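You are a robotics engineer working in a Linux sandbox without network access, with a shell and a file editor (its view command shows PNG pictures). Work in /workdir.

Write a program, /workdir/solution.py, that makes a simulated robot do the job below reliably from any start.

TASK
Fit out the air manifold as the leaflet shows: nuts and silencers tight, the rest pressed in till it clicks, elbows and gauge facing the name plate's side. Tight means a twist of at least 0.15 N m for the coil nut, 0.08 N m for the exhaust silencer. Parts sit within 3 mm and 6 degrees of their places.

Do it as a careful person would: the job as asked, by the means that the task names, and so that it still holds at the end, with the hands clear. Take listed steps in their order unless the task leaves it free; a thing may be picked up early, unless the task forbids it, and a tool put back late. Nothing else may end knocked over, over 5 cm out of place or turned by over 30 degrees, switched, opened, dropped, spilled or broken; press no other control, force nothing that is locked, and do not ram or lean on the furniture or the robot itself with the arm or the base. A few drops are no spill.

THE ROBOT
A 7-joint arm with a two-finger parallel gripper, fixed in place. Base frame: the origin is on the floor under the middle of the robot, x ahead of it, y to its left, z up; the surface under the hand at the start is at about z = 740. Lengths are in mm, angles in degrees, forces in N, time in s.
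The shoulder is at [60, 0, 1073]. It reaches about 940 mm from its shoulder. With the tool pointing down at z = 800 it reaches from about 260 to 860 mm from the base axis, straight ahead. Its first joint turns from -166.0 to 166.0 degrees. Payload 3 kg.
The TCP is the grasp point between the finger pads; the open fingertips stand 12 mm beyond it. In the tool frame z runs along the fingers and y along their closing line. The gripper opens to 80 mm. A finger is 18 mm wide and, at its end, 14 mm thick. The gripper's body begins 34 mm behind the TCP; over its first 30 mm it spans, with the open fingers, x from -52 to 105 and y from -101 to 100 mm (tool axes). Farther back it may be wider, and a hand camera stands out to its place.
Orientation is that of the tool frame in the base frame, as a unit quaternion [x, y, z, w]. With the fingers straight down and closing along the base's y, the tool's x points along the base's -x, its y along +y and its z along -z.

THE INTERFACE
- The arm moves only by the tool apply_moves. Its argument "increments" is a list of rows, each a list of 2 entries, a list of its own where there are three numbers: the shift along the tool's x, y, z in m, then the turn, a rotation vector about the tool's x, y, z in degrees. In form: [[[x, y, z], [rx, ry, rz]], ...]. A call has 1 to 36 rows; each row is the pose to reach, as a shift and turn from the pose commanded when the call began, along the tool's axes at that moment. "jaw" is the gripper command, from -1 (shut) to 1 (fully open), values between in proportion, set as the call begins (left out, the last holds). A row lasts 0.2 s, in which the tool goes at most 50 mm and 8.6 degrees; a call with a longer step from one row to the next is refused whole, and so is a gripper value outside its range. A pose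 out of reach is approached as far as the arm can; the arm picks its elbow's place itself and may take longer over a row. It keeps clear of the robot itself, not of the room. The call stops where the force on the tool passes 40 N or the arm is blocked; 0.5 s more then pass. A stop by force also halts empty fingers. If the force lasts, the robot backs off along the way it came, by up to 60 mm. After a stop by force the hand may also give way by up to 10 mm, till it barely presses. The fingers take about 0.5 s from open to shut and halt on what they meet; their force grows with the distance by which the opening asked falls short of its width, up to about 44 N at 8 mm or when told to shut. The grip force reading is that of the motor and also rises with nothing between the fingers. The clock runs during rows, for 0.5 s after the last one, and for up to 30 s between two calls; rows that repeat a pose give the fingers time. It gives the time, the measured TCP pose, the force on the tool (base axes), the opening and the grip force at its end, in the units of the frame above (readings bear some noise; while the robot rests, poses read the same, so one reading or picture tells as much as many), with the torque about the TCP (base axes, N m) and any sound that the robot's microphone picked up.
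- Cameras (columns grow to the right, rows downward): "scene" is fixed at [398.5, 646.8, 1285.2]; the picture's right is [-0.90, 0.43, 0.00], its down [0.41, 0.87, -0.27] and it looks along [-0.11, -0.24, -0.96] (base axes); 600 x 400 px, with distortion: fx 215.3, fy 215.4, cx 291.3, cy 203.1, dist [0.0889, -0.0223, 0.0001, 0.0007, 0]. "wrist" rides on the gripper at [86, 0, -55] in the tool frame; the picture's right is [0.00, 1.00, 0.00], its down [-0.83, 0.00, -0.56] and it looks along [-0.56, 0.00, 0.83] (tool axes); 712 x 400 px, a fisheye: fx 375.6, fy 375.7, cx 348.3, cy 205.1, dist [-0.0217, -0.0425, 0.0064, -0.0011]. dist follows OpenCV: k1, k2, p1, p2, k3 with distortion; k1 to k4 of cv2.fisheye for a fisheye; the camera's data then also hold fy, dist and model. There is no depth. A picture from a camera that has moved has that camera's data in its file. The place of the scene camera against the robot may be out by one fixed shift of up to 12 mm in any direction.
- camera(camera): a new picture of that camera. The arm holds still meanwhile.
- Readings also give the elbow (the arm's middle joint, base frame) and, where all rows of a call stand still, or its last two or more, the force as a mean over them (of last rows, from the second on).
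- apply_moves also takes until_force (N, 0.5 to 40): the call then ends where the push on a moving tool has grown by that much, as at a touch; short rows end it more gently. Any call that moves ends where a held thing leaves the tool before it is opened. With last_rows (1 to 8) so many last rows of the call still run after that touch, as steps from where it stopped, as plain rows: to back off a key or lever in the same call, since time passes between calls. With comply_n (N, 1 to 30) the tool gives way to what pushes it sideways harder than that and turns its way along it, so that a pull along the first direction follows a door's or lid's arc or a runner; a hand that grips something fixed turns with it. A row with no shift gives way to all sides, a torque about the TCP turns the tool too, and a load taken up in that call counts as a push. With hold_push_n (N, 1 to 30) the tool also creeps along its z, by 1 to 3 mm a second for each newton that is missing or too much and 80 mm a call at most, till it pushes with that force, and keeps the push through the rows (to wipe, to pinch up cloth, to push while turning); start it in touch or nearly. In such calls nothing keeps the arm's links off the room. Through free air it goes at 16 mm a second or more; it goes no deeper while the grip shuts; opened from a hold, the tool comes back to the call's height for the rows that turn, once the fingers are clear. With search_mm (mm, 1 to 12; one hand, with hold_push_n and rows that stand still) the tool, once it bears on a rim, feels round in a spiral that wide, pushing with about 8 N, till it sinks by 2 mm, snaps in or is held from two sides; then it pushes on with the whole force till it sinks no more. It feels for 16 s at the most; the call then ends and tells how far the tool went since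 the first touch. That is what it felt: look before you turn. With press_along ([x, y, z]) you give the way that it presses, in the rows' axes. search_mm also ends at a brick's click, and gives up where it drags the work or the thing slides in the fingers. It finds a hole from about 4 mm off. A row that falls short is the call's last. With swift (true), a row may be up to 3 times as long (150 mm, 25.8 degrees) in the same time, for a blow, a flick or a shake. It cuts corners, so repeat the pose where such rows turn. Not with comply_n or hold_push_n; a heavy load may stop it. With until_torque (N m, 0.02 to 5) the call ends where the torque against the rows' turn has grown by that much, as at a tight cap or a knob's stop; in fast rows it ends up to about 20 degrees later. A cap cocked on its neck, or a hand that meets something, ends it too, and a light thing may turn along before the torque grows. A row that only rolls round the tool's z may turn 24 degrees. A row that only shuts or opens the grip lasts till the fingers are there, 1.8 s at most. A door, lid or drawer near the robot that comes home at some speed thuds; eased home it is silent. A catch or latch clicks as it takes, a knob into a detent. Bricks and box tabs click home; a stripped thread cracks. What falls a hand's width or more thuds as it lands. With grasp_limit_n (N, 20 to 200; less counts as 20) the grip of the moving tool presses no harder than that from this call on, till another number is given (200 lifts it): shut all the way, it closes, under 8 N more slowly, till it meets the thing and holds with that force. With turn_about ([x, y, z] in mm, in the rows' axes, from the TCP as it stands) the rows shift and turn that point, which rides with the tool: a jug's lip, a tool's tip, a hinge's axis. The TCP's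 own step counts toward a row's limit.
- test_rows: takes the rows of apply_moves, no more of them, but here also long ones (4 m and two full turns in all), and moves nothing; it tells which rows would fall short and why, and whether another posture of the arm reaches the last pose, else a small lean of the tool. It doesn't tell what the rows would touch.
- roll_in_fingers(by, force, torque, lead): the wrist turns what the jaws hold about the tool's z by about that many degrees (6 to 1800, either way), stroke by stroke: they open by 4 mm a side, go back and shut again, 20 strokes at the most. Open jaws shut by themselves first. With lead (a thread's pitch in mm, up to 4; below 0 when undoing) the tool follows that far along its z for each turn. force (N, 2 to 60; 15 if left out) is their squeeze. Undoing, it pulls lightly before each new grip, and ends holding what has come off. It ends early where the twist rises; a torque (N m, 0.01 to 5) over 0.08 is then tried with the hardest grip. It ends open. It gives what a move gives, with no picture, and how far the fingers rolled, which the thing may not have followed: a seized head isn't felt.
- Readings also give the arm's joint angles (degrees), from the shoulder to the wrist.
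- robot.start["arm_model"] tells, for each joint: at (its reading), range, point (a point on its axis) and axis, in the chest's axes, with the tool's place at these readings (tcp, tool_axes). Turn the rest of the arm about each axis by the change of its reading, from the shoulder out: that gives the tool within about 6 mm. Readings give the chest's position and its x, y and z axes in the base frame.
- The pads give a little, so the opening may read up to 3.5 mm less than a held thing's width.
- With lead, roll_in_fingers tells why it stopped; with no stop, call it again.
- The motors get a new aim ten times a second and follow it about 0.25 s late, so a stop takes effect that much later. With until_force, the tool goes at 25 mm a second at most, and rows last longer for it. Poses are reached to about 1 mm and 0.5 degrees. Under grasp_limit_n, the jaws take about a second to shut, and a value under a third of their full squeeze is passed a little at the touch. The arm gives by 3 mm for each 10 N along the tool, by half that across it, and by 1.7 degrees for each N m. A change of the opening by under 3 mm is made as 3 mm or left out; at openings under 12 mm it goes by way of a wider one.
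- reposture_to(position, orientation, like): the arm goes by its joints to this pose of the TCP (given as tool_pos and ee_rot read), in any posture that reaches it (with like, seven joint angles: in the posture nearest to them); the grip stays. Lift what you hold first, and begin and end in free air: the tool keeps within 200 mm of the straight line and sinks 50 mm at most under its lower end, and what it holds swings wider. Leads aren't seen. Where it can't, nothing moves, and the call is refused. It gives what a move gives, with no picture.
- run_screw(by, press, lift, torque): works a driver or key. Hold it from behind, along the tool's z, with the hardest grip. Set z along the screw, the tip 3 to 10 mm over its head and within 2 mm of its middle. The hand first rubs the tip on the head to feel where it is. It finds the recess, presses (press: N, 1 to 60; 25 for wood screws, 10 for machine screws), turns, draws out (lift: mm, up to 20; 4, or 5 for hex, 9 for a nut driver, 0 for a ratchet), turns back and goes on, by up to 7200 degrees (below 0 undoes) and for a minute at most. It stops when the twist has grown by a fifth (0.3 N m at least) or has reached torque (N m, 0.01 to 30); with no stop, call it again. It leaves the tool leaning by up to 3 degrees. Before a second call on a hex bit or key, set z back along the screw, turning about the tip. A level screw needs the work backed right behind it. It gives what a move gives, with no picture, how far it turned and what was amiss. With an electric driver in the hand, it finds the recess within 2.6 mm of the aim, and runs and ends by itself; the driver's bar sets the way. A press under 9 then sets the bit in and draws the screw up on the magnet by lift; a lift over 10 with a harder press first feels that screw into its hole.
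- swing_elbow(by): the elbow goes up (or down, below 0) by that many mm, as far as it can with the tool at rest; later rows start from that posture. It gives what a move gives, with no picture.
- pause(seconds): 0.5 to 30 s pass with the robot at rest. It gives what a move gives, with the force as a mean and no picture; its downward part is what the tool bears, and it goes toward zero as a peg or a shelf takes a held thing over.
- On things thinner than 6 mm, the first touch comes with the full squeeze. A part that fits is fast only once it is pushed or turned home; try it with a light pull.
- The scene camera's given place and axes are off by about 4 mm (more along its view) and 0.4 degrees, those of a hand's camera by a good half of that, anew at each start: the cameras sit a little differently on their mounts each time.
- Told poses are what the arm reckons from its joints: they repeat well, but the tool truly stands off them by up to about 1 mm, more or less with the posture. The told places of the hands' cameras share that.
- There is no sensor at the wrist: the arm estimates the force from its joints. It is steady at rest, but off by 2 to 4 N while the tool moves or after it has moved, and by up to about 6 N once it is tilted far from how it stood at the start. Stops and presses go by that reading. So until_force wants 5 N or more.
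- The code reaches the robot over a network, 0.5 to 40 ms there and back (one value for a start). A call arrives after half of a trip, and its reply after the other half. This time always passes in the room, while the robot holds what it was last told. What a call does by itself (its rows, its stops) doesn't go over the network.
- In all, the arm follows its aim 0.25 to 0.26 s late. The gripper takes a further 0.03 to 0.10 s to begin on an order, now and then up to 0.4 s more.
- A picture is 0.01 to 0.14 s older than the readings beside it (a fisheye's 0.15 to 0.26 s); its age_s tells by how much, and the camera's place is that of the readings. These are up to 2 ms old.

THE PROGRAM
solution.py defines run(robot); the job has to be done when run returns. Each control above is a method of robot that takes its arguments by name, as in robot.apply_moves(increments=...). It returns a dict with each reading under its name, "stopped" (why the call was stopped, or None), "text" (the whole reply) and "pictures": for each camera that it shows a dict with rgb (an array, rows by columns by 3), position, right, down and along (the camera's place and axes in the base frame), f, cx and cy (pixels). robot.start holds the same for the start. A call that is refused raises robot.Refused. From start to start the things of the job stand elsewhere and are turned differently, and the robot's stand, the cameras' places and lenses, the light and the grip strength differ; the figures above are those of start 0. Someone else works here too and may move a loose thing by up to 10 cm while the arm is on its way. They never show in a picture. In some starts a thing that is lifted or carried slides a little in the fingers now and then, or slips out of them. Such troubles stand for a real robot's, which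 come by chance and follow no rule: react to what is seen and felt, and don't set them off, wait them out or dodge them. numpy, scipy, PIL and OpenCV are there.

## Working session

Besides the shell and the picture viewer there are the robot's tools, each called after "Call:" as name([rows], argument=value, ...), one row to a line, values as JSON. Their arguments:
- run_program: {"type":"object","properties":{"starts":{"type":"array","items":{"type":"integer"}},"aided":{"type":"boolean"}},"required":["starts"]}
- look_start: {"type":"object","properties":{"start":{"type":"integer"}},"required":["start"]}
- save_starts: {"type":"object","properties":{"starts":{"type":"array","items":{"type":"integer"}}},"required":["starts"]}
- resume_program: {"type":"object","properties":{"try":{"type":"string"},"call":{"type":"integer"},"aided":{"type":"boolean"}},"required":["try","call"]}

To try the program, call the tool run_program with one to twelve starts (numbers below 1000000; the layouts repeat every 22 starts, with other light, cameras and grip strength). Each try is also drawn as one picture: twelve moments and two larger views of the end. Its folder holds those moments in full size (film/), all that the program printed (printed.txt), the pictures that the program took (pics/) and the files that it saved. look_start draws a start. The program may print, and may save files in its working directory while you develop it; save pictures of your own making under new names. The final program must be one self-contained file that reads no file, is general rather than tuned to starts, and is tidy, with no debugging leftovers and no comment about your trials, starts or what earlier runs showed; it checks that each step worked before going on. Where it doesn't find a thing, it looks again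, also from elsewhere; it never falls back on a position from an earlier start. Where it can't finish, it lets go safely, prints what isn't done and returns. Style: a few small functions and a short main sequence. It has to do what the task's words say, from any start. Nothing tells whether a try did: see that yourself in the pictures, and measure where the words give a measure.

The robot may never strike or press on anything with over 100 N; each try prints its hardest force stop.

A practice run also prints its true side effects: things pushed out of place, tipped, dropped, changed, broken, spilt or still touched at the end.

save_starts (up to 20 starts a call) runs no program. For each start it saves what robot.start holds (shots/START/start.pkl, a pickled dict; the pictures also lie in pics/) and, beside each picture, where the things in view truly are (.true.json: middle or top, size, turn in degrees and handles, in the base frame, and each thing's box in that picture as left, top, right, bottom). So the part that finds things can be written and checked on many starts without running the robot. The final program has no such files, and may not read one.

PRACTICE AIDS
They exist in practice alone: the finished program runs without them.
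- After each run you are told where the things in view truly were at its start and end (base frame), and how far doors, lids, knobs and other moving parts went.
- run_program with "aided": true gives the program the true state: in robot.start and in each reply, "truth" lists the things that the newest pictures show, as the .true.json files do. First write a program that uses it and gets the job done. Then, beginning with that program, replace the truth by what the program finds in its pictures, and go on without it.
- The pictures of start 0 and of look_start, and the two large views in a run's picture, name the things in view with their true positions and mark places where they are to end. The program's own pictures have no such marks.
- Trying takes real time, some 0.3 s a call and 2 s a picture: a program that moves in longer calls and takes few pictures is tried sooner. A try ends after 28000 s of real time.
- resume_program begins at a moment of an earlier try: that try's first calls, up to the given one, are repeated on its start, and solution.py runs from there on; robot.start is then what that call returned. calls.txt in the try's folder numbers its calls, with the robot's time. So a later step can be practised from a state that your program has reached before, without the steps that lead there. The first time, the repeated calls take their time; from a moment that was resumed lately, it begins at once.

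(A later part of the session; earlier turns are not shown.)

View /tmp/a.png

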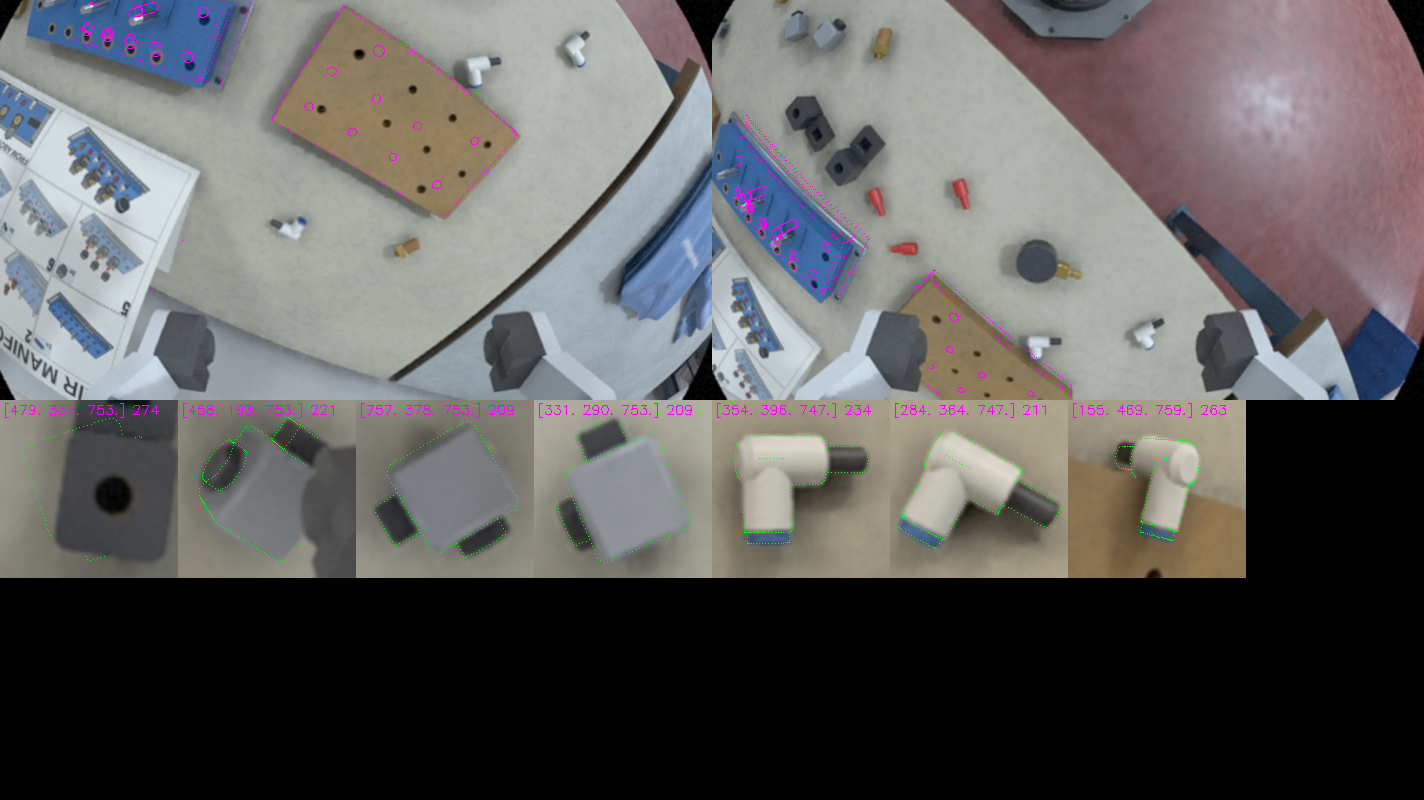

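```bash
cd /workdir/dev && ls -la . src && wc -l src/*.py && cat src/a_geometry.py src/b_shapes.py
```

```text
.:
total 144
drwxr-xr-x 4 agent agent 4096 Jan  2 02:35 .
drwxr-xr-x 7 agent agent 4096 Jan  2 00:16 ..
-rw-r--r-- 1 agent agent 2332 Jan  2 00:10 cam.py
-rw-r--r-- 1 agent agent  407 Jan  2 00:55 chk.py
-rw-r--r-- 1 agent agent  147 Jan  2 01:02 data.py
-rw-r--r-- 1 agent agent 3301 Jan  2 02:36 debug.py
-rw-r--r-- 1 agent agent 1413 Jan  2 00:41 e1.py
-rw-r--r-- 1 agent agent 2276 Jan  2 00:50 e2.py
-rw-r--r-- 1 agent agent 2237 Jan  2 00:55 e3.py
-rw-r--r-- 1 agent agent 2614 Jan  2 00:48 exp_lib.py
-rw-r--r-- 1 agent agent  938 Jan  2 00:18 h.py
-rw-r--r-- 1 agent agent 1332 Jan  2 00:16 kin.py
-rw-r--r-- 1 agent agent 2458 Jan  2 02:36 lib.py
-rw-r--r-- 1 agent agent 1603 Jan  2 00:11 lib0.py
-rw-r--r-- 1 agent agent  771 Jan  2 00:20 m1.py
-rw-r--r-- 1 agent agent 1039 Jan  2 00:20 m2.py
-rw-r--r-- 1 agent agent  194 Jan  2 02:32 mk.sh
-rw-r--r-- 1 agent agent  116 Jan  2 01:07 mke.sh
drwxr-xr-x 3 agent agent 4096 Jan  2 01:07 old
-rw-r--r-- 1 agent agent  130 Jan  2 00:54 pr.sh
drwxr-xr-x 2 agent agent 4096 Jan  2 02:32 src
-rw-r--r-- 1 agent agent 1013 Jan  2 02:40 t1.py
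-rw-r--r-- 1 agent agent  914 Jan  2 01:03 t_col.py
-rw-r--r-- 1 agent agent 3632 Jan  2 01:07 t_dims.py
-rw-r--r-- 1 agent agent 2426 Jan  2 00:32 t_dims2.py
-rw-r--r-- 1 agent agent  821 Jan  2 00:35 t_ik.py
-rw-r--r-- 1 agent agent 1351 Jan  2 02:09 t_label.py
-rw-r--r-- 1 agent agent 1117 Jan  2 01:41 t_lay.py
-rw-r--r-- 1 agent agent 1047 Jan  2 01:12 t_leaf.py
-rw-r--r-- 1 agent agent  650 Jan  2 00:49 t_map.py
-rw-r--r-- 1 agent agent 1255 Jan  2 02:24 t_parts.py
-rw-r--r-- 1 agent agent 1059 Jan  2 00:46 t_rack.py
-rw-r--r-- 1 agent agent 1554 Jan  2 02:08 t_scene.py
-rw-r--r-- 1 agent agent 1514 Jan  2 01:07 t_slab.py
-rw-r--r-- 1 agent agent  996 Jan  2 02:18 t_stat.py
-rw-r--r-- 1 agent agent  388 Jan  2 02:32 x_survey.py

src:
total 84
drwxr-xr-x 2 agent agent  4096 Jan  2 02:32 .
drwxr-xr-x 4 agent agent  4096 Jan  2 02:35 ..
-rw-r--r-- 1 agent agent  1642 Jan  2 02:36 a_geometry.py
-rw-r--r-- 1 agent agent  6403 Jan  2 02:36 b_shapes.py
-rw-r--r-- 1 agent agent 14679 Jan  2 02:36 c_view.py
-rw-r--r-- 1 agent agent  3337 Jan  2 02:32 d_parts.py
-rw-r--r-- 1 agent agent  5643 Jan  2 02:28 e_arm.py
-rw-r--r-- 1 agent agent  5165 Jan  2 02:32 f_room.py
-rw-r--r-- 1 agent agent  5103 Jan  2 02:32 g_plan.py
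-rw-r--r-- 1 agent agent  8076 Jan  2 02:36 h_bench.py
-rw-r--r-- 1 agent agent  8926 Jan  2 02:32 i_job.py
   70 src/a_geometry.py
  124 src/b_shapes.py
  273 src/c_view.py
   59 src/d_parts.py
  118 src/e_arm.py
   88 src/f_room.py
   96 src/g_plan.py
  147 src/h_bench.py
  195 src/i_job.py
 1170 total
"""Fits out the air manifold in the leaflet's order.

Lengths are in mm, angles in degrees; a pose is a 4 x 4 matrix in the base frame.
"""
from copy import copy
from dataclasses import dataclass, replace
from itertools import product
from operator import attrgetter, itemgetter

import cv2
import numpy as np
from scipy.spatial import ConvexHull
from scipy.spatial.transform import Rotation

# ---------------------------------------------------------------- poses

X, Y, Z = np.eye(3)
norm = np.linalg.norm
inv = np.linalg.inv
first, cost_of = itemgetter(0), attrgetter("cost")


def pose(place=(0, 0, 0), axes=np.eye(3)):
    T = np.eye(4)
    T[:3, :3], T[:3, 3] = axes, place
    return T


def shift(x=0.0, y=0.0, z=0.0):
    return pose((x, y, z))


def turn(axis, angle=1.0):
    return pose(axes=cv2.Rodrigues(np.radians(np.multiply(axis, float(angle))))[0])


def carry(T, points):
    return np.asarray(points, float) @ T[:3, :3].T + T[:3, 3]


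def raised(T, height):
    return shift(z=height) @ T


def nudged(T, twist):
    """T shifted by twist[:3] and turned about its own origin by twist[3:]."""
    return pose(T[:3, 3] + twist[:3], (turn(twist[3:]) @ T)[:3, :3])


def twist_between(A, B):
    rotation = Rotation.from_matrix(B[:3, :3] @ A[:3, :3].T)
    return np.r_[B[:3, 3] - A[:3, 3], rotation.as_rotvec(degrees=True)]


def heading(v):
    return np.degrees(np.arctan2(v[1], v[0]))


def unit(v):
    return v / np.maximum(norm(v, axis=-1, keepdims=True), 1e-9)


def angle_between(a, b):
    return np.degrees(np.arccos(np.clip(unit(a) @ unit(b), -1, 1)))


def wrapped(angle):
    return (angle + 180) % 360 - 180


# ---------------------------------------------------------------- shapes

class Solid:
    """A convex piece of one colour, with points spread along its edges."""

    def __init__(self, colour, corners, at=np.eye(4), step=1.0):
        self.colour, self.corners = colour, carry(at, corners)
        self.centre = (self.corners.min(0) + self.corners.max(0)) / 2
        self.radius = norm(self.corners - self.centre, axis=1).max()
        hull = ConvexHull(self.corners)
        self.planes = np.unique(hull.equations.round(4), axis=0)
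        samples = []
        for i, (facet, others) in enumerate(zip(hull.simplices, hull.neighbors)):
            for k, j in enumerate(others):
                n1, n2 = hull.equations[i, :3], hull.equations[j, :3]
                if i < j and n1 @ n2 < 0.999:
                    a, b = self.corners[np.delete(facet, k)]
                    count = max(1, round(norm(b - a) / step))
                    samples += [(a + (b - a) * (s + 0.5) / count, unit(b - a), n1, n2) for s in range(count)]
        self.edges = np.array(samples)

    def depth(self, eye, rays):
        """How far each ray runs till it meets the solid."""
        slope = rays @ self.planes[:, :3].T
        t = -(self.planes[:, :3] @ eye + self.planes[:, 3]) / np.where(slope == 0, 1e-12, slope)
        enter, leave = np.where(slope < 0, t, 0).max(1), np.where(slope >= 0, t, np.inf).min(1)
        return np.where(enter < leave, enter, np.inf)


def rod(colour, *rings, sides=20, at=np.eye(4)):
    """A round or many-sided bar along z; each ring is (z, width)."""
    a = np.arange(sides) * 2 * np.pi / sides
    return Solid(colour, [(w / 2 * np.cos(t), w / 2 * np.sin(t), z) for z, w in rings for t in a], at)


def box(colour, xs, ys, zs, bevel=(0, 0, 0), at=np.eye(4), step=1.0):
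    corners = np.array([(x, y, z) for x in xs for y in ys for z in zs], float)
    inward = np.sign(corners.mean(0) - corners) * bevel
    cut = [corners + inward * (1 - np.eye(3)[k]) for k in range(3) if bevel[k]]
    return Solid(colour, np.vstack(cut or [corners]), at, step)


def disc(colour, width, x, y, z, at=np.eye(4)):
    return rod(colour, (z - 0.1, width), (z + 0.05, width), at=at @ shift(x, y))


def stem(colour):
    return rod(colour, (-14, 6), (-13.2, 7.6), (0, 7.6))


@dataclass(eq=False)
class Thing:
    name: str
    solids: list
    pose: np.ndarray
    blur: float = 0.0  # the distance from which a loose part was made out; 0 where the hand put it in a hole

    def corners(self):
        return carry(self.pose, np.vstack([s.corners for s in self.solids]))

    def centre(self):
        corners = np.vstack([s.corners for s in self.solids])
        return carry(self.pose, (corners.min(0) + corners.max(0)) / 2)

    def at(self, T):
        return replace(self, pose=T)


# ---------------------------------------------------------------- the things of the job

# A part's z points up from its shoulder when it is fitted; its -y then faces the name plate's side.
FRONT = turn(X, 90)
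SHAPES = {
    "silencer": [rod("bronze", (9, 15), (25.5, 15), (28, 10)), rod("brass", (0, 19.5), (9, 19.5), sides=6, at=turn(Z, 30)),
                 rod("brass", (-5, 9.2), (0, 9.2))],
    "coil": [box("black", (-14, 14), (-15, 15), (0, 32), (2.5, 2.5, 0)), box("black", (-14, 14), (17, 45), (0, 14)),
             disc("black", 11.3, 0, 0, 32), box("black", (-7.2, 7.2), (23.8, 38.2), (13.9, 14.05)),
             box("white", (-9, 9), (-15.05, -14.9), (11, 23))],
    "nut": [rod("brass", (0, 22.6), (12, 22.6), sides=28), disc("brass", 8, 0, 0, 12)],
    "plug": [box("grey", (-13, 13), (-13, 13), (0, 26), (1.5, 1.5, 1.5)), box("black", (-5.9, 5.9), (-5.9, 5.9), (-8, 0)),
             rod("black", (-18, 14), (-13, 14), sides=8, at=shift(z=13) @ FRONT @ turn(Z, 22.5)),
             disc("brass", 6, 0, -5, 26.3)],
    "elbow": [rod("white", (0, 14), (22, 14), (24, 10)), rod("white", (0, 13.6), (20, 13.6), at=shift(z=16) @ FRONT),
              rod("blue", (20, 12), (23, 12), at=shift(z=16) @ FRONT), stem("black")],
    "cap": [rod("red", (0, 14), (15, 14), (16, 12)), stem("red")],
    "gauge": [rod("black", (-10, 38.5), (-9, 40.5), (9, 40.5), (10, 38.5), sides=32, at=shift(z=33) @ FRONT),
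              disc("white", 35, 0, 0, 10, at=shift(z=33) @ FRONT),
              box("brass", (-6.8, 6.8), (-6.8, 6.8), (0, 14)), stem("brass")],
}

# The ways in which a part can rest on a flat top, the likely ones first.
UPRIGHT, UPTURNED, SIDES = np.eye(4), turn(X, 180), [turn(Y, 90), turn(Y, -90)]
RESTS = {
    "silencer": ([turn(Y, 93.4)], [UPRIGHT, UPTURNED]),
    "coil": ([UPRIGHT], SIDES + [FRONT, UPTURNED]),
    "nut": ([UPRIGHT], [FRONT]),
    "plug": (SIDES, [inv(FRONT), UPTURNED, UPRIGHT]),
    "elbow": (SIDES, [UPRIGHT, UPTURNED, inv(FRONT)]),
    "cap": (SIDES[:1], [UPRIGHT, UPTURNED]),
    "gauge": ([FRONT, inv(FRONT)], []),
}

# The block and the racks have their origin in the middle of their top.
PORTS = [(x, -26) for x in range(-80, 81, 32)] + [(-117, 0)]
EXHAUSTS = [(117, 23), (117, -23)]
STEMS = [(0, 14), (-64, 14), (64, 14)]
STEM_HOLES = [(x, y) for x in (-85, -35, 15) for y in (-34, 8)] + [(75, 30)]
THREAD_HOLES = [(-60, 48), (75, -34)]
PEG_HOLES = [(-62, 0), (0, 0), (62, 0)]
TABLE_TOP, LEAFLET_SLOPE = 740.0, turn(X, 62)
SCENERY = {
    "table": [box("table", (-600, 600), (-350, 350), (-0.2, 0), step=8)],
    "leaflet": [box("hidden", (-210, 210), (0, 297), (-0.2, 0), at=LEAFLET_SLOPE, step=6)],
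    "leaflet's room": [Solid("hidden", [(x, *at) for x in (-216, 216) for at in ((-5, 0), (138, 269), (240, 0))], step=500)],
    "block": [box("blue", (-134, 134), (-42, 42), (-30, 0), step=3),
              box("grey", (-150, 150), (-50, 50), (-34, -30), step=6),
              box("white", (-55, 55), (-42.3, -42), (-23, -8.5), step=6)]
             + [disc("brass", 15, *at, 0) for at in PORTS] + [disc("black", 8.9, *at, 0.1) for at in PORTS]
             + [disc("black", 10.3, *at, 0) for at in EXHAUSTS]
             + [rod("grey", *rings, at=shift(*at)) for at in STEMS for rings in (((0, 10), (30, 10)), ((30, 8), (41, 8)))],
    "rack": [box("wood", (-110, 110), (-65, 65), (-20, 0), step=3)]
            + [disc("black", 8.4, *at, 0) for at in STEM_HOLES] + [disc("black", 10.2, *at, 0) for at in THREAD_HOLES],
    "plug rack": [box("wood", (-95, 95), (-25, 25), (-16, 0), step=3)] + [disc("black", 17.4, *at, 0) for at in PEG_HOLES],
}
```

```bash
cd /workdir/dev && cat src/c_view.py src/d_parts.py
```

```text
# ---------------------------------------------------------------- pictures

MOUNT = pose((86.66, -0.2, -55.4), np.array([[0, 1, 0], [-0.82688, 0, -0.56238], [-0.56238, 0, 0.82688]]).T)
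FINGER = [Solid("hidden", [(x, y, z) for x in (-10, 10) for y, z in
                         ((-0.4, 12.6), (15, 12.6), (-0.4, -6.6), (10, -34), (27, -34), (27, -21))], step=50)]

# Mean and spread of warmth, greenness and log brightness against the table's, and how greenness follows warmth.
COLOURS = {
    "table": ((0.00, 0.000, -0.10), (0.028, 0.011, 0.33), 0.06),
    "white": ((-0.16, -0.030, 0.22), (0.035, 0.012, 0.22), 0.12),
    "grey": ((-0.23, -0.043, -0.28), (0.045, 0.015, 0.22), 0.11),
    "black": ((-0.20, -0.050, -1.40), (0.090, 0.030, 0.33), 0.18),
    "wood": ((0.56, 0.057, -0.45), (0.090, 0.014, 0.28), 0.26),
    "bronze": ((0.70, 0.040, -0.58), (0.090, 0.015, 0.25), 0.20),
    "brass": ((0.75, 0.193, -0.65), (0.170, 0.022, 0.38), 0.31),
    "red": ((1.13, -0.600, -0.60), (0.280, 0.060, 0.35), -0.42),
    "blue": ((-1.20, -0.010, -0.55), (0.250, 0.055, 0.35), -0.05),
}
NAMES = list(COLOURS) + ["hidden", "room"]


def shades(rgb):
    log = np.log(rgb.astype(np.float32) + 6)
    return np.stack([log[..., 0] - log[..., 2], log[..., 1] - (log[..., 0] + log[..., 2]) / 2,
                     np.log(rgb.mean(-1, dtype=np.float32) + 6)], -1)


def table_shade(rgb, tint, widths=(0.04, 0.04)):
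    """The most common shade near a tint."""
    seen = shades(rgb).reshape(-1, 3)
    for width in widths:
        weight = np.exp(-0.5 * (((seen[:, :2] - tint) * (1, 2.5) / width) ** 2).sum(1)) * (seen[:, 2] > 3.8) + 1e-9
        shade = weight @ seen / weight.sum()
        tint = shade[:2]
    return shade


def sample(image, pixels):
    return cv2.remap(image, pixels.astype(np.float32), None, cv2.INTER_LINEAR, borderMode=cv2.BORDER_REPLICATE)


class View:
    """One picture of the hand's camera; `fix` is how the camera truly sits on its mount."""

    def __init__(self, picture, gap, fix, tint):
        axes = np.array([picture["right"], picture["down"], picture["along"]], float).T
        self.told = pose(picture["position"], Rotation.from_matrix(axes).as_matrix())
        self.tool = self.told @ inv(MOUNT)
        self.camera = self.told @ fix
        self.focal = np.array([picture["f"], picture["fy"]])
        self.centre = np.array([picture["cx"], picture["cy"]])
        self.dist = np.r_[picture["dist"][::-1], 1.0]
        self.rgb = cv2.GaussianBlur(picture["rgb"], (0, 0), 0.6)
        self.size = np.array(self.rgb.shape[1::-1])
        self.shade = table_shade(self.rgb[::4, ::4], tint)
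        self.fingers = [Thing("finger", FINGER, self.tool @ turn(Z, side) @ shift(y=gap / 2)) for side in (0, 180)]

    @property
    def eye(self):
        return self.camera[:3, 3]

    def project(self, points):
        q = (points - self.eye) @ self.camera[:3, :3]
        r = np.maximum(np.hypot(q[..., 0], q[..., 1]), 1e-9)
        theta = np.minimum(np.arctan2(r, q[..., 2]), 1.4)
        return self.centre + self.focal * q[..., :2] * (theta * np.polyval(self.dist, theta ** 2) / r)[..., None]

    def rays(self, pixels):
        xy = (np.asarray(pixels, float) - self.centre) / self.focal
        theta = r = norm(xy, axis=-1, keepdims=True)
        for _ in range(8):
            theta = np.minimum(r / np.polyval(self.dist, theta ** 2), 1.4)
        return np.concatenate([unit(xy) * np.sin(theta), np.cos(theta)], -1) @ self.camera[:3, :3].T

    def pixels(self, step=1):
        return np.stack(np.meshgrid(*(np.arange(0, n, step) for n in self.size)), -1)

    def shows(self, pixels):
        return ((pixels > 2) & (pixels < self.size - 3)).all(-1) & (norm(pixels - self.centre, axis=-1) < 0.46 * self.size[0])

    def likeness(self, pixels):
        """How much each of these pixels is like each colour, from 0 to 1."""
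        rgb = sample(self.rgb, pixels)
        seen = shades(rgb) - self.shade.astype(np.float32)
        alike = np.zeros((len(NAMES),) + pixels.shape[:-1], np.float32)
        for k, (mean, spread, slope) in enumerate(COLOURS.values()):
            off = seen - np.float32(mean)
            off[..., 1] -= slope * off[..., 0]
            alike[k] = np.exp(-((off / np.float32(spread)) ** 2).sum(-1) / 10)
        glare = (rgb[..., 0] > 235) & (seen[..., 2] > 0.3)
        for name in ("brass", "white"):
            alike[NAMES.index(name)] = np.maximum(alike[NAMES.index(name)], 0.7 * glare)
        return alike

    def trace(self, things, rays):
        """How far each ray from the camera runs among these things, and the colour that it meets."""
        flat = rays.reshape(-1, 3)
        depth, colour = np.full(len(flat), np.inf), np.full(len(flat), NAMES.index("room"))
        for thing in things + self.fingers:
            eye = carry(inv(thing.pose), self.eye)
            for solid in thing.solids:
                towards = solid.centre - eye
                least = towards @ towards - solid.radius ** 2
                near = np.flatnonzero(flat @ (thing.pose[:3, :3] @ towards) > (np.sqrt(least) if least > 0 else -np.inf))
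                if len(near):
                    hit = solid.depth(eye, flat[near] @ thing.pose[:3, :3])
                    first = hit < depth[near]
                    depth[near[first]], colour[near[first]] = hit[first], NAMES.index(solid.colour)
        return depth.reshape(rays.shape[:-1]), colour.reshape(rays.shape[:-1])


# ---------------------------------------------------------------- finding by colour

class Patch:
    """A straightened square of a picture about a point, with what each colour would explain better than `others`."""

    def __init__(self, view, centre, half, others):
        self.eye, self.half, self.range = view.eye, half, norm(centre - view.eye)
        ahead = unit(centre - view.eye)
        right = unit(np.cross(view.camera[:3, 1], ahead))
        self.axes = np.array([right, np.cross(ahead, right), ahead])
        steps = np.arange(-half, half + 1.0)
        self.rays = unit(np.stack(np.broadcast_arrays(steps, steps[:, None], self.range), -1) @ self.axes)
        pixels = view.project(view.eye + self.rays)
        self.depth, colour = view.trace(others, self.rays)
        alike = view.likeness(pixels)
        alike[NAMES.index("room")] = 0.6
        self.open = view.shows(pixels) & (colour != NAMES.index("hidden")) & (self.depth > self.range - 20)
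        self.gain = (alike - np.take_along_axis(alike, colour[None], 0)) * self.open

    def flat(self, points):
        q = (points - self.eye) @ self.axes.T
        return q[:, :2] * self.range / q[:, 2:] + self.half

    def match(self, thing, reach, normal=Z):
        """Shifts a thing by up to `reach` across `normal` to where it fits best; gives the score and the thing there."""
        size = 2 * (self.half - reach) + 1
        labels = np.full((size, size), 255, np.uint8)
        for solid in sorted(thing.solids, key=lambda s: -norm(carry(thing.pose, s.centre) - self.eye)):
            hull = cv2.convexHull(np.int32((self.flat(carry(thing.pose, solid.corners)) - reach) * 16))
            cv2.fillConvexPoly(labels, hull, NAMES.index(solid.colour), shift=4)
        scores = sum(cv2.matchTemplate(self.gain[k], np.float32(labels == k), cv2.TM_CCORR)
                     for k in {NAMES.index(solid.colour) for solid in thing.solids})
        _, score, _, (u, v) = cv2.minMaxLoc(scores)
        centre = thing.centre()
        ray = np.r_[self.flat(centre[None])[0] + (u, v) - reach - self.half, self.range] @ self.axes
        moved = self.eye + ray * ((centre - self.eye) @ normal) / (ray @ normal)
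        return score, thing.at(pose(moved - centre) @ thing.pose)


def presence(view, thing, others):
    """How much better the picture is explained with the thing than without it, and what share of the thing shows."""
    if not view.shows(view.project(thing.centre())):
        return 0.0, 0.0
    patch = Patch(view, thing.centre(), 38, others)
    depth, colour = view.trace([thing], patch.rays)
    covered = colour < len(COLOURS)
    shown = patch.open & covered & (depth < patch.depth)
    gain = np.take_along_axis(patch.gain, colour[None], 0)[0]
    return gain[shown].sum() / max(shown.sum(), 1), shown.sum() / max(covered.sum(), shown.sum() + 15)


def find_slab(views, thing, size, height, others, table=None):
    """Lays the pictures out flat at a height, and gives the pose of the best rectangle of the thing's colour."""
    cell, half = (4, 190) if table else (8, 180)
    steps = cell * np.arange(-half, half + 1.0)
    frame = pose(np.r_[(table.pose if table else shift(400))[:2, 3], height])
    grid = carry(frame, np.stack(np.broadcast_arrays(steps, steps[:, None], 0), -1))
    total, weight = np.zeros(grid.shape[:2]), np.zeros(grid.shape[:2])
    for view in views:
        pixels, offset = view.project(grid), grid - view.eye
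        seen = view.shows(pixels)
        seen[seen] = view.trace(others, unit(offset[seen]))[0] > norm(offset[seen], axis=1)
        total += seen * (np.minimum(4 * view.likeness(pixels)[NAMES.index(thing.solids[0].colour)], 2) - 1)
        weight += seen
    votes = total / np.maximum(weight, 1)
    if table:
        votes[(abs(carry(inv(table.pose), grid)[..., :2]) > table.solids[0].corners[:, :2].max(0)).any(-1)] = -1
    inner = np.round(np.divide(size, cell)).astype(int)
    best = -np.inf, None
    for yaw in range(180):
        turned = cv2.warpAffine(votes, cv2.getRotationMatrix2D((half, half), yaw, 1), votes.shape)
        sums = [cv2.boxFilter(turned, -1, tuple((inner // 2 * 2 + 1 + rim).tolist()), normalize=False) for rim in (0, 6)]
        _, score, _, (u, v) = cv2.minMaxLoc(2 * sums[0] - sums[1])
        if score > best[0]:
            best = score, frame @ turn(Z, yaw) @ shift(steps[u], steps[v])
    return best[1]


def find_leaflet(views, table):
    """The pose of the leaflet, from where its foot and its sides hide the table."""
    rim = np.array([(x, 0, 0, 0, -1, 0) for x in range(-200, 201, 40)]
                   + [(210 * side, y, 0, side, 0, 0) for side in (-1, 1) for y in range(20, 120, 20)])
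    places = np.array([(x, y, 0) for x in range(-400, 401, 8) for y in range(0, 300, 6)])
    bare = [(view.likeness(view.pixels(2))[NAMES.index("table")] - 0.3) * np.isinf(view.trace([], view.rays(view.pixels(2)))[0])
            for view in views]
    best = -np.inf, None
    for yaw in range(-12, 13, 3):
        score = np.zeros(len(places))
        for side in (-1, 1):
            border = carry(turn(Z, yaw) @ LEAFLET_SLOPE, rim[:, :3] + 7 * side * rim[:, 3:])
            points = carry(table.pose, places[:, None] + border)
            for view, image in zip(views, bare):
                pixels = view.project(points)
                score += side * (sample(image, pixels / 2) * view.shows(pixels)).sum(1)
        if score.max() > best[0]:
            best = score.max(), table.pose @ pose(places[score.argmax()]) @ turn(Z, yaw)
    return best[1]


# ---------------------------------------------------------------- fitting by edges

def outline(view, thing, others):
    """Points and tangents of the edges of a thing that show in a picture."""
    point, tangent, n1, n2 = np.vstack([s.edges for s in thing.solids]).transpose(1, 0, 2)
    towards = carry(inv(thing.pose), view.eye) - point
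    front1, front2 = (towards * n1).sum(1) > 0, (towards * n2).sum(1) > 0
    sharp = (front1 != front2) | (front1 & ((n1 * n2).sum(1) < 0.55))
    point, tangent = carry(thing.pose, point[sharp]), tangent[sharp] @ thing.pose[:3, :3].T
    depth, _ = view.trace(others + [thing], unit(point - view.eye))
    shown = (depth > norm(point - view.eye, axis=1) - 1.5) & view.shows(view.project(point))
    return point[shown], tangent[shown]


def find_edges(view, points, tangents, reach):
    """Looks across each expected edge: its pixel, its normal, how far off it is seen, and how clearly."""
    pixels = view.project(points)
    normals = unit(view.project(points + 0.2 * tangents) - pixels) @ np.array([[0, 1], [-1, 0]])
    steps = np.arange(-reach - 1, reach + 1.01, 0.5)
    profile = sample(view.rgb.astype(np.float32), pixels[:, None] + steps[:, None] * normals[:, None])
    change = (profile[:, 2:] - profile[:, :-2]) / np.sqrt(profile.mean((1, 2), keepdims=True) + 10)
    grey = change.mean(2, keepdims=True)
    strength = np.sqrt(grey[..., 0] ** 2 + 4 * ((change - grey) ** 2).sum(2))
    peak = (strength[:, 1:-1] >= strength[:, 2:]) & (strength[:, 1:-1] > strength[:, :-2])
    merit = peak * np.sqrt(strength[:, 1:-1]) * np.exp(-0.5 * (steps[2:-2] / reach) ** 2)
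    k, rows = merit.argmax(1) + 1, np.arange(len(points))
    before, best, after = strength[rows, k - 1], strength[rows, k], strength[rows, k + 1]
    offsets = steps[k + 1] + np.clip(0.25 * (after - before) / (2 * best - before - after + 1e-6), -0.5, 0.5)
    return pixels, normals, offsets, np.clip(best - 0.3, 0, 1) * (merit.max(1) > 0)


def fit(views, thing, others, spread, reaches=(5, 3, 2, 2), axes=np.eye(3), fix=None):
    """Moves a thing till its edges lie on those seen; gives its pose and how well they then agree.

    `spread` is how far off its place and turn may be, along `axes`. With `fix`, the camera's seat is fitted too."""
    scale = np.r_[spread, () if fix is None else (3, 3, 3, 0.3, 0.3, 0.3)]

    def arrange(x):
        twist = x * scale
        for view in views if fix is not None else ():
            view.camera = view.told @ nudged(fix, twist[6:])
        return nudged(thing.pose, np.r_[axes @ twist[:3], axes @ twist[3:6]])

    x, agreement = np.zeros(len(scale)), 0.0
    for reach in reaches:
        T = arrange(x)
        outlines = [(view, *outline(view, thing.at(T), others)) for view in views]
        seen = [(view, points, *find_edges(view, points, tangents, reach))
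                for view, points, tangents in outlines if len(points)]
        if not seen:
            break
        columns = []
        for step in np.eye(len(x)) * 0.01:
            move = arrange(x + step) @ inv(T)
            columns.append(np.concatenate([((view.project(carry(move, points)) - pixels) * normals).sum(1) / 0.01
                                           for view, points, pixels, normals, *_ in seen]))
        J, dx = np.array(columns).T, np.zeros(len(x))
        offsets, clarity = (np.concatenate([s[k] for s in seen]) for k in (4, 5))
        for _ in range(5):
            weight = clarity / (1 + ((offsets - J @ dx) / (reach / 3)) ** 2) ** 2
            dx = np.linalg.solve(J.T @ (J * weight[:, None]) + np.eye(len(x)), J.T @ (weight * offsets) - x)
        x, agreement = x + dx, weight.mean()
    return arrange(x), agreement
# ---------------------------------------------------------------- finding the parts

def resting(kind, rest, yaw, place):
    """A part that rests in the given way with its middle over a place."""
    part = Thing(kind, SHAPES[kind], turn(Z, yaw) @ rest)
    return part.at(pose(place - np.r_[part.centre()[:2], part.corners()[:, 2].min()]) @ part.pose)


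def blobs(view, others):
    """Patches of the parts' colours that nothing known explains: area, colour, and the place on the floor beneath."""
    pixels = view.pixels(2)
    rays, alike = view.rays(pixels), view.likeness(pixels)
    depth, colour = view.trace(others, rays)
    depth, rim = np.minimum(depth, 2000), np.ones((5, 5))
    usable = cv2.erode(np.uint8(view.shows(pixels) & (colour < len(COLOURS)) & (depth < 520)), rim) > 0
    expected = np.max([alike[k] * cv2.dilate(np.uint8(colour == k), rim) for k in range(len(COLOURS))], 0)
    for name in ("black", "white", "grey", "brass", "bronze", "red"):
        _, labels = cv2.connectedComponents(np.uint8(usable & (alike[NAMES.index(name)] - expected > 0.3)))
        areas = np.bincount(labels.ravel(), (depth.ravel() * 2 / view.focal[0]) ** 2)
        for k in np.flatnonzero(areas[1:] > 90) + 1:
            blob = labels == k
            floor, ray = view.eye[2] + np.median(depth[blob] * rays[blob, 2]), rays[blob].mean(0)
            if ray[2] < -0.35:
                yield areas[k], name, np.r_[(view.eye + ray * (floor + 12 - view.eye[2]) / ray[2])[:2], floor]


def make_out(view, colour, place, others):
    """The part with this colour in it, and its way of resting near a place, that explain the picture best."""
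    patch = Patch(view, place + 12 * Z, 50, others)
    guesses = []
    for kind in (kind for kind, solids in SHAPES.items() if any(solid.colour == colour for solid in solids)):
        for weight, rests in zip((1.0, 0.9), RESTS[kind]):
            for rest in rests:
                scores = np.array([patch.match(resting(kind, rest, yaw, place), 16)[0] for yaw in range(0, 360, 30)])
                peaks = np.flatnonzero((scores >= np.roll(scores, 1)) & (scores >= np.roll(scores, -1)))
                guesses += [(scores[k] * weight, weight, kind, rest, 30 * k) for k in peaks[np.argsort(-scores[peaks])][:2]]
    finals = []
    for _, weight, kind, rest, yaw in sorted(guesses, key=first, reverse=True)[:4]:
        score, part = max((patch.match(resting(kind, rest, yaw + by, place), 16) for by in range(-18, 19, 6)), key=first)
        part.pose, agreement = fit([view], part, others, (2, 2, 0.01, 0.01, 0.01, 6))
        finals.append((score * weight * (0.3 + agreement), part))
    return max(finals, key=first)[1]


def blur_of(view, part, share):
    return max(norm(part.centre() - view.eye), 200) / max(share, 0.01) ** 2


def find_parts(view, others):
    """The parts that a picture shows beside the things already known."""
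    parts = []
    for _, colour, place in sorted(blobs(view, others), key=first, reverse=True):
        if np.isfinite(view.trace(parts, unit(place + 12 * Z - view.eye))[0]):
            continue
        part = make_out(view, colour, place, others + parts)
        gain, share = presence(view, part, others + parts)
        if gain > 0.35 and share > 0.6:
            parts.append(replace(part, blur=blur_of(view, part, share)))
    return parts
```

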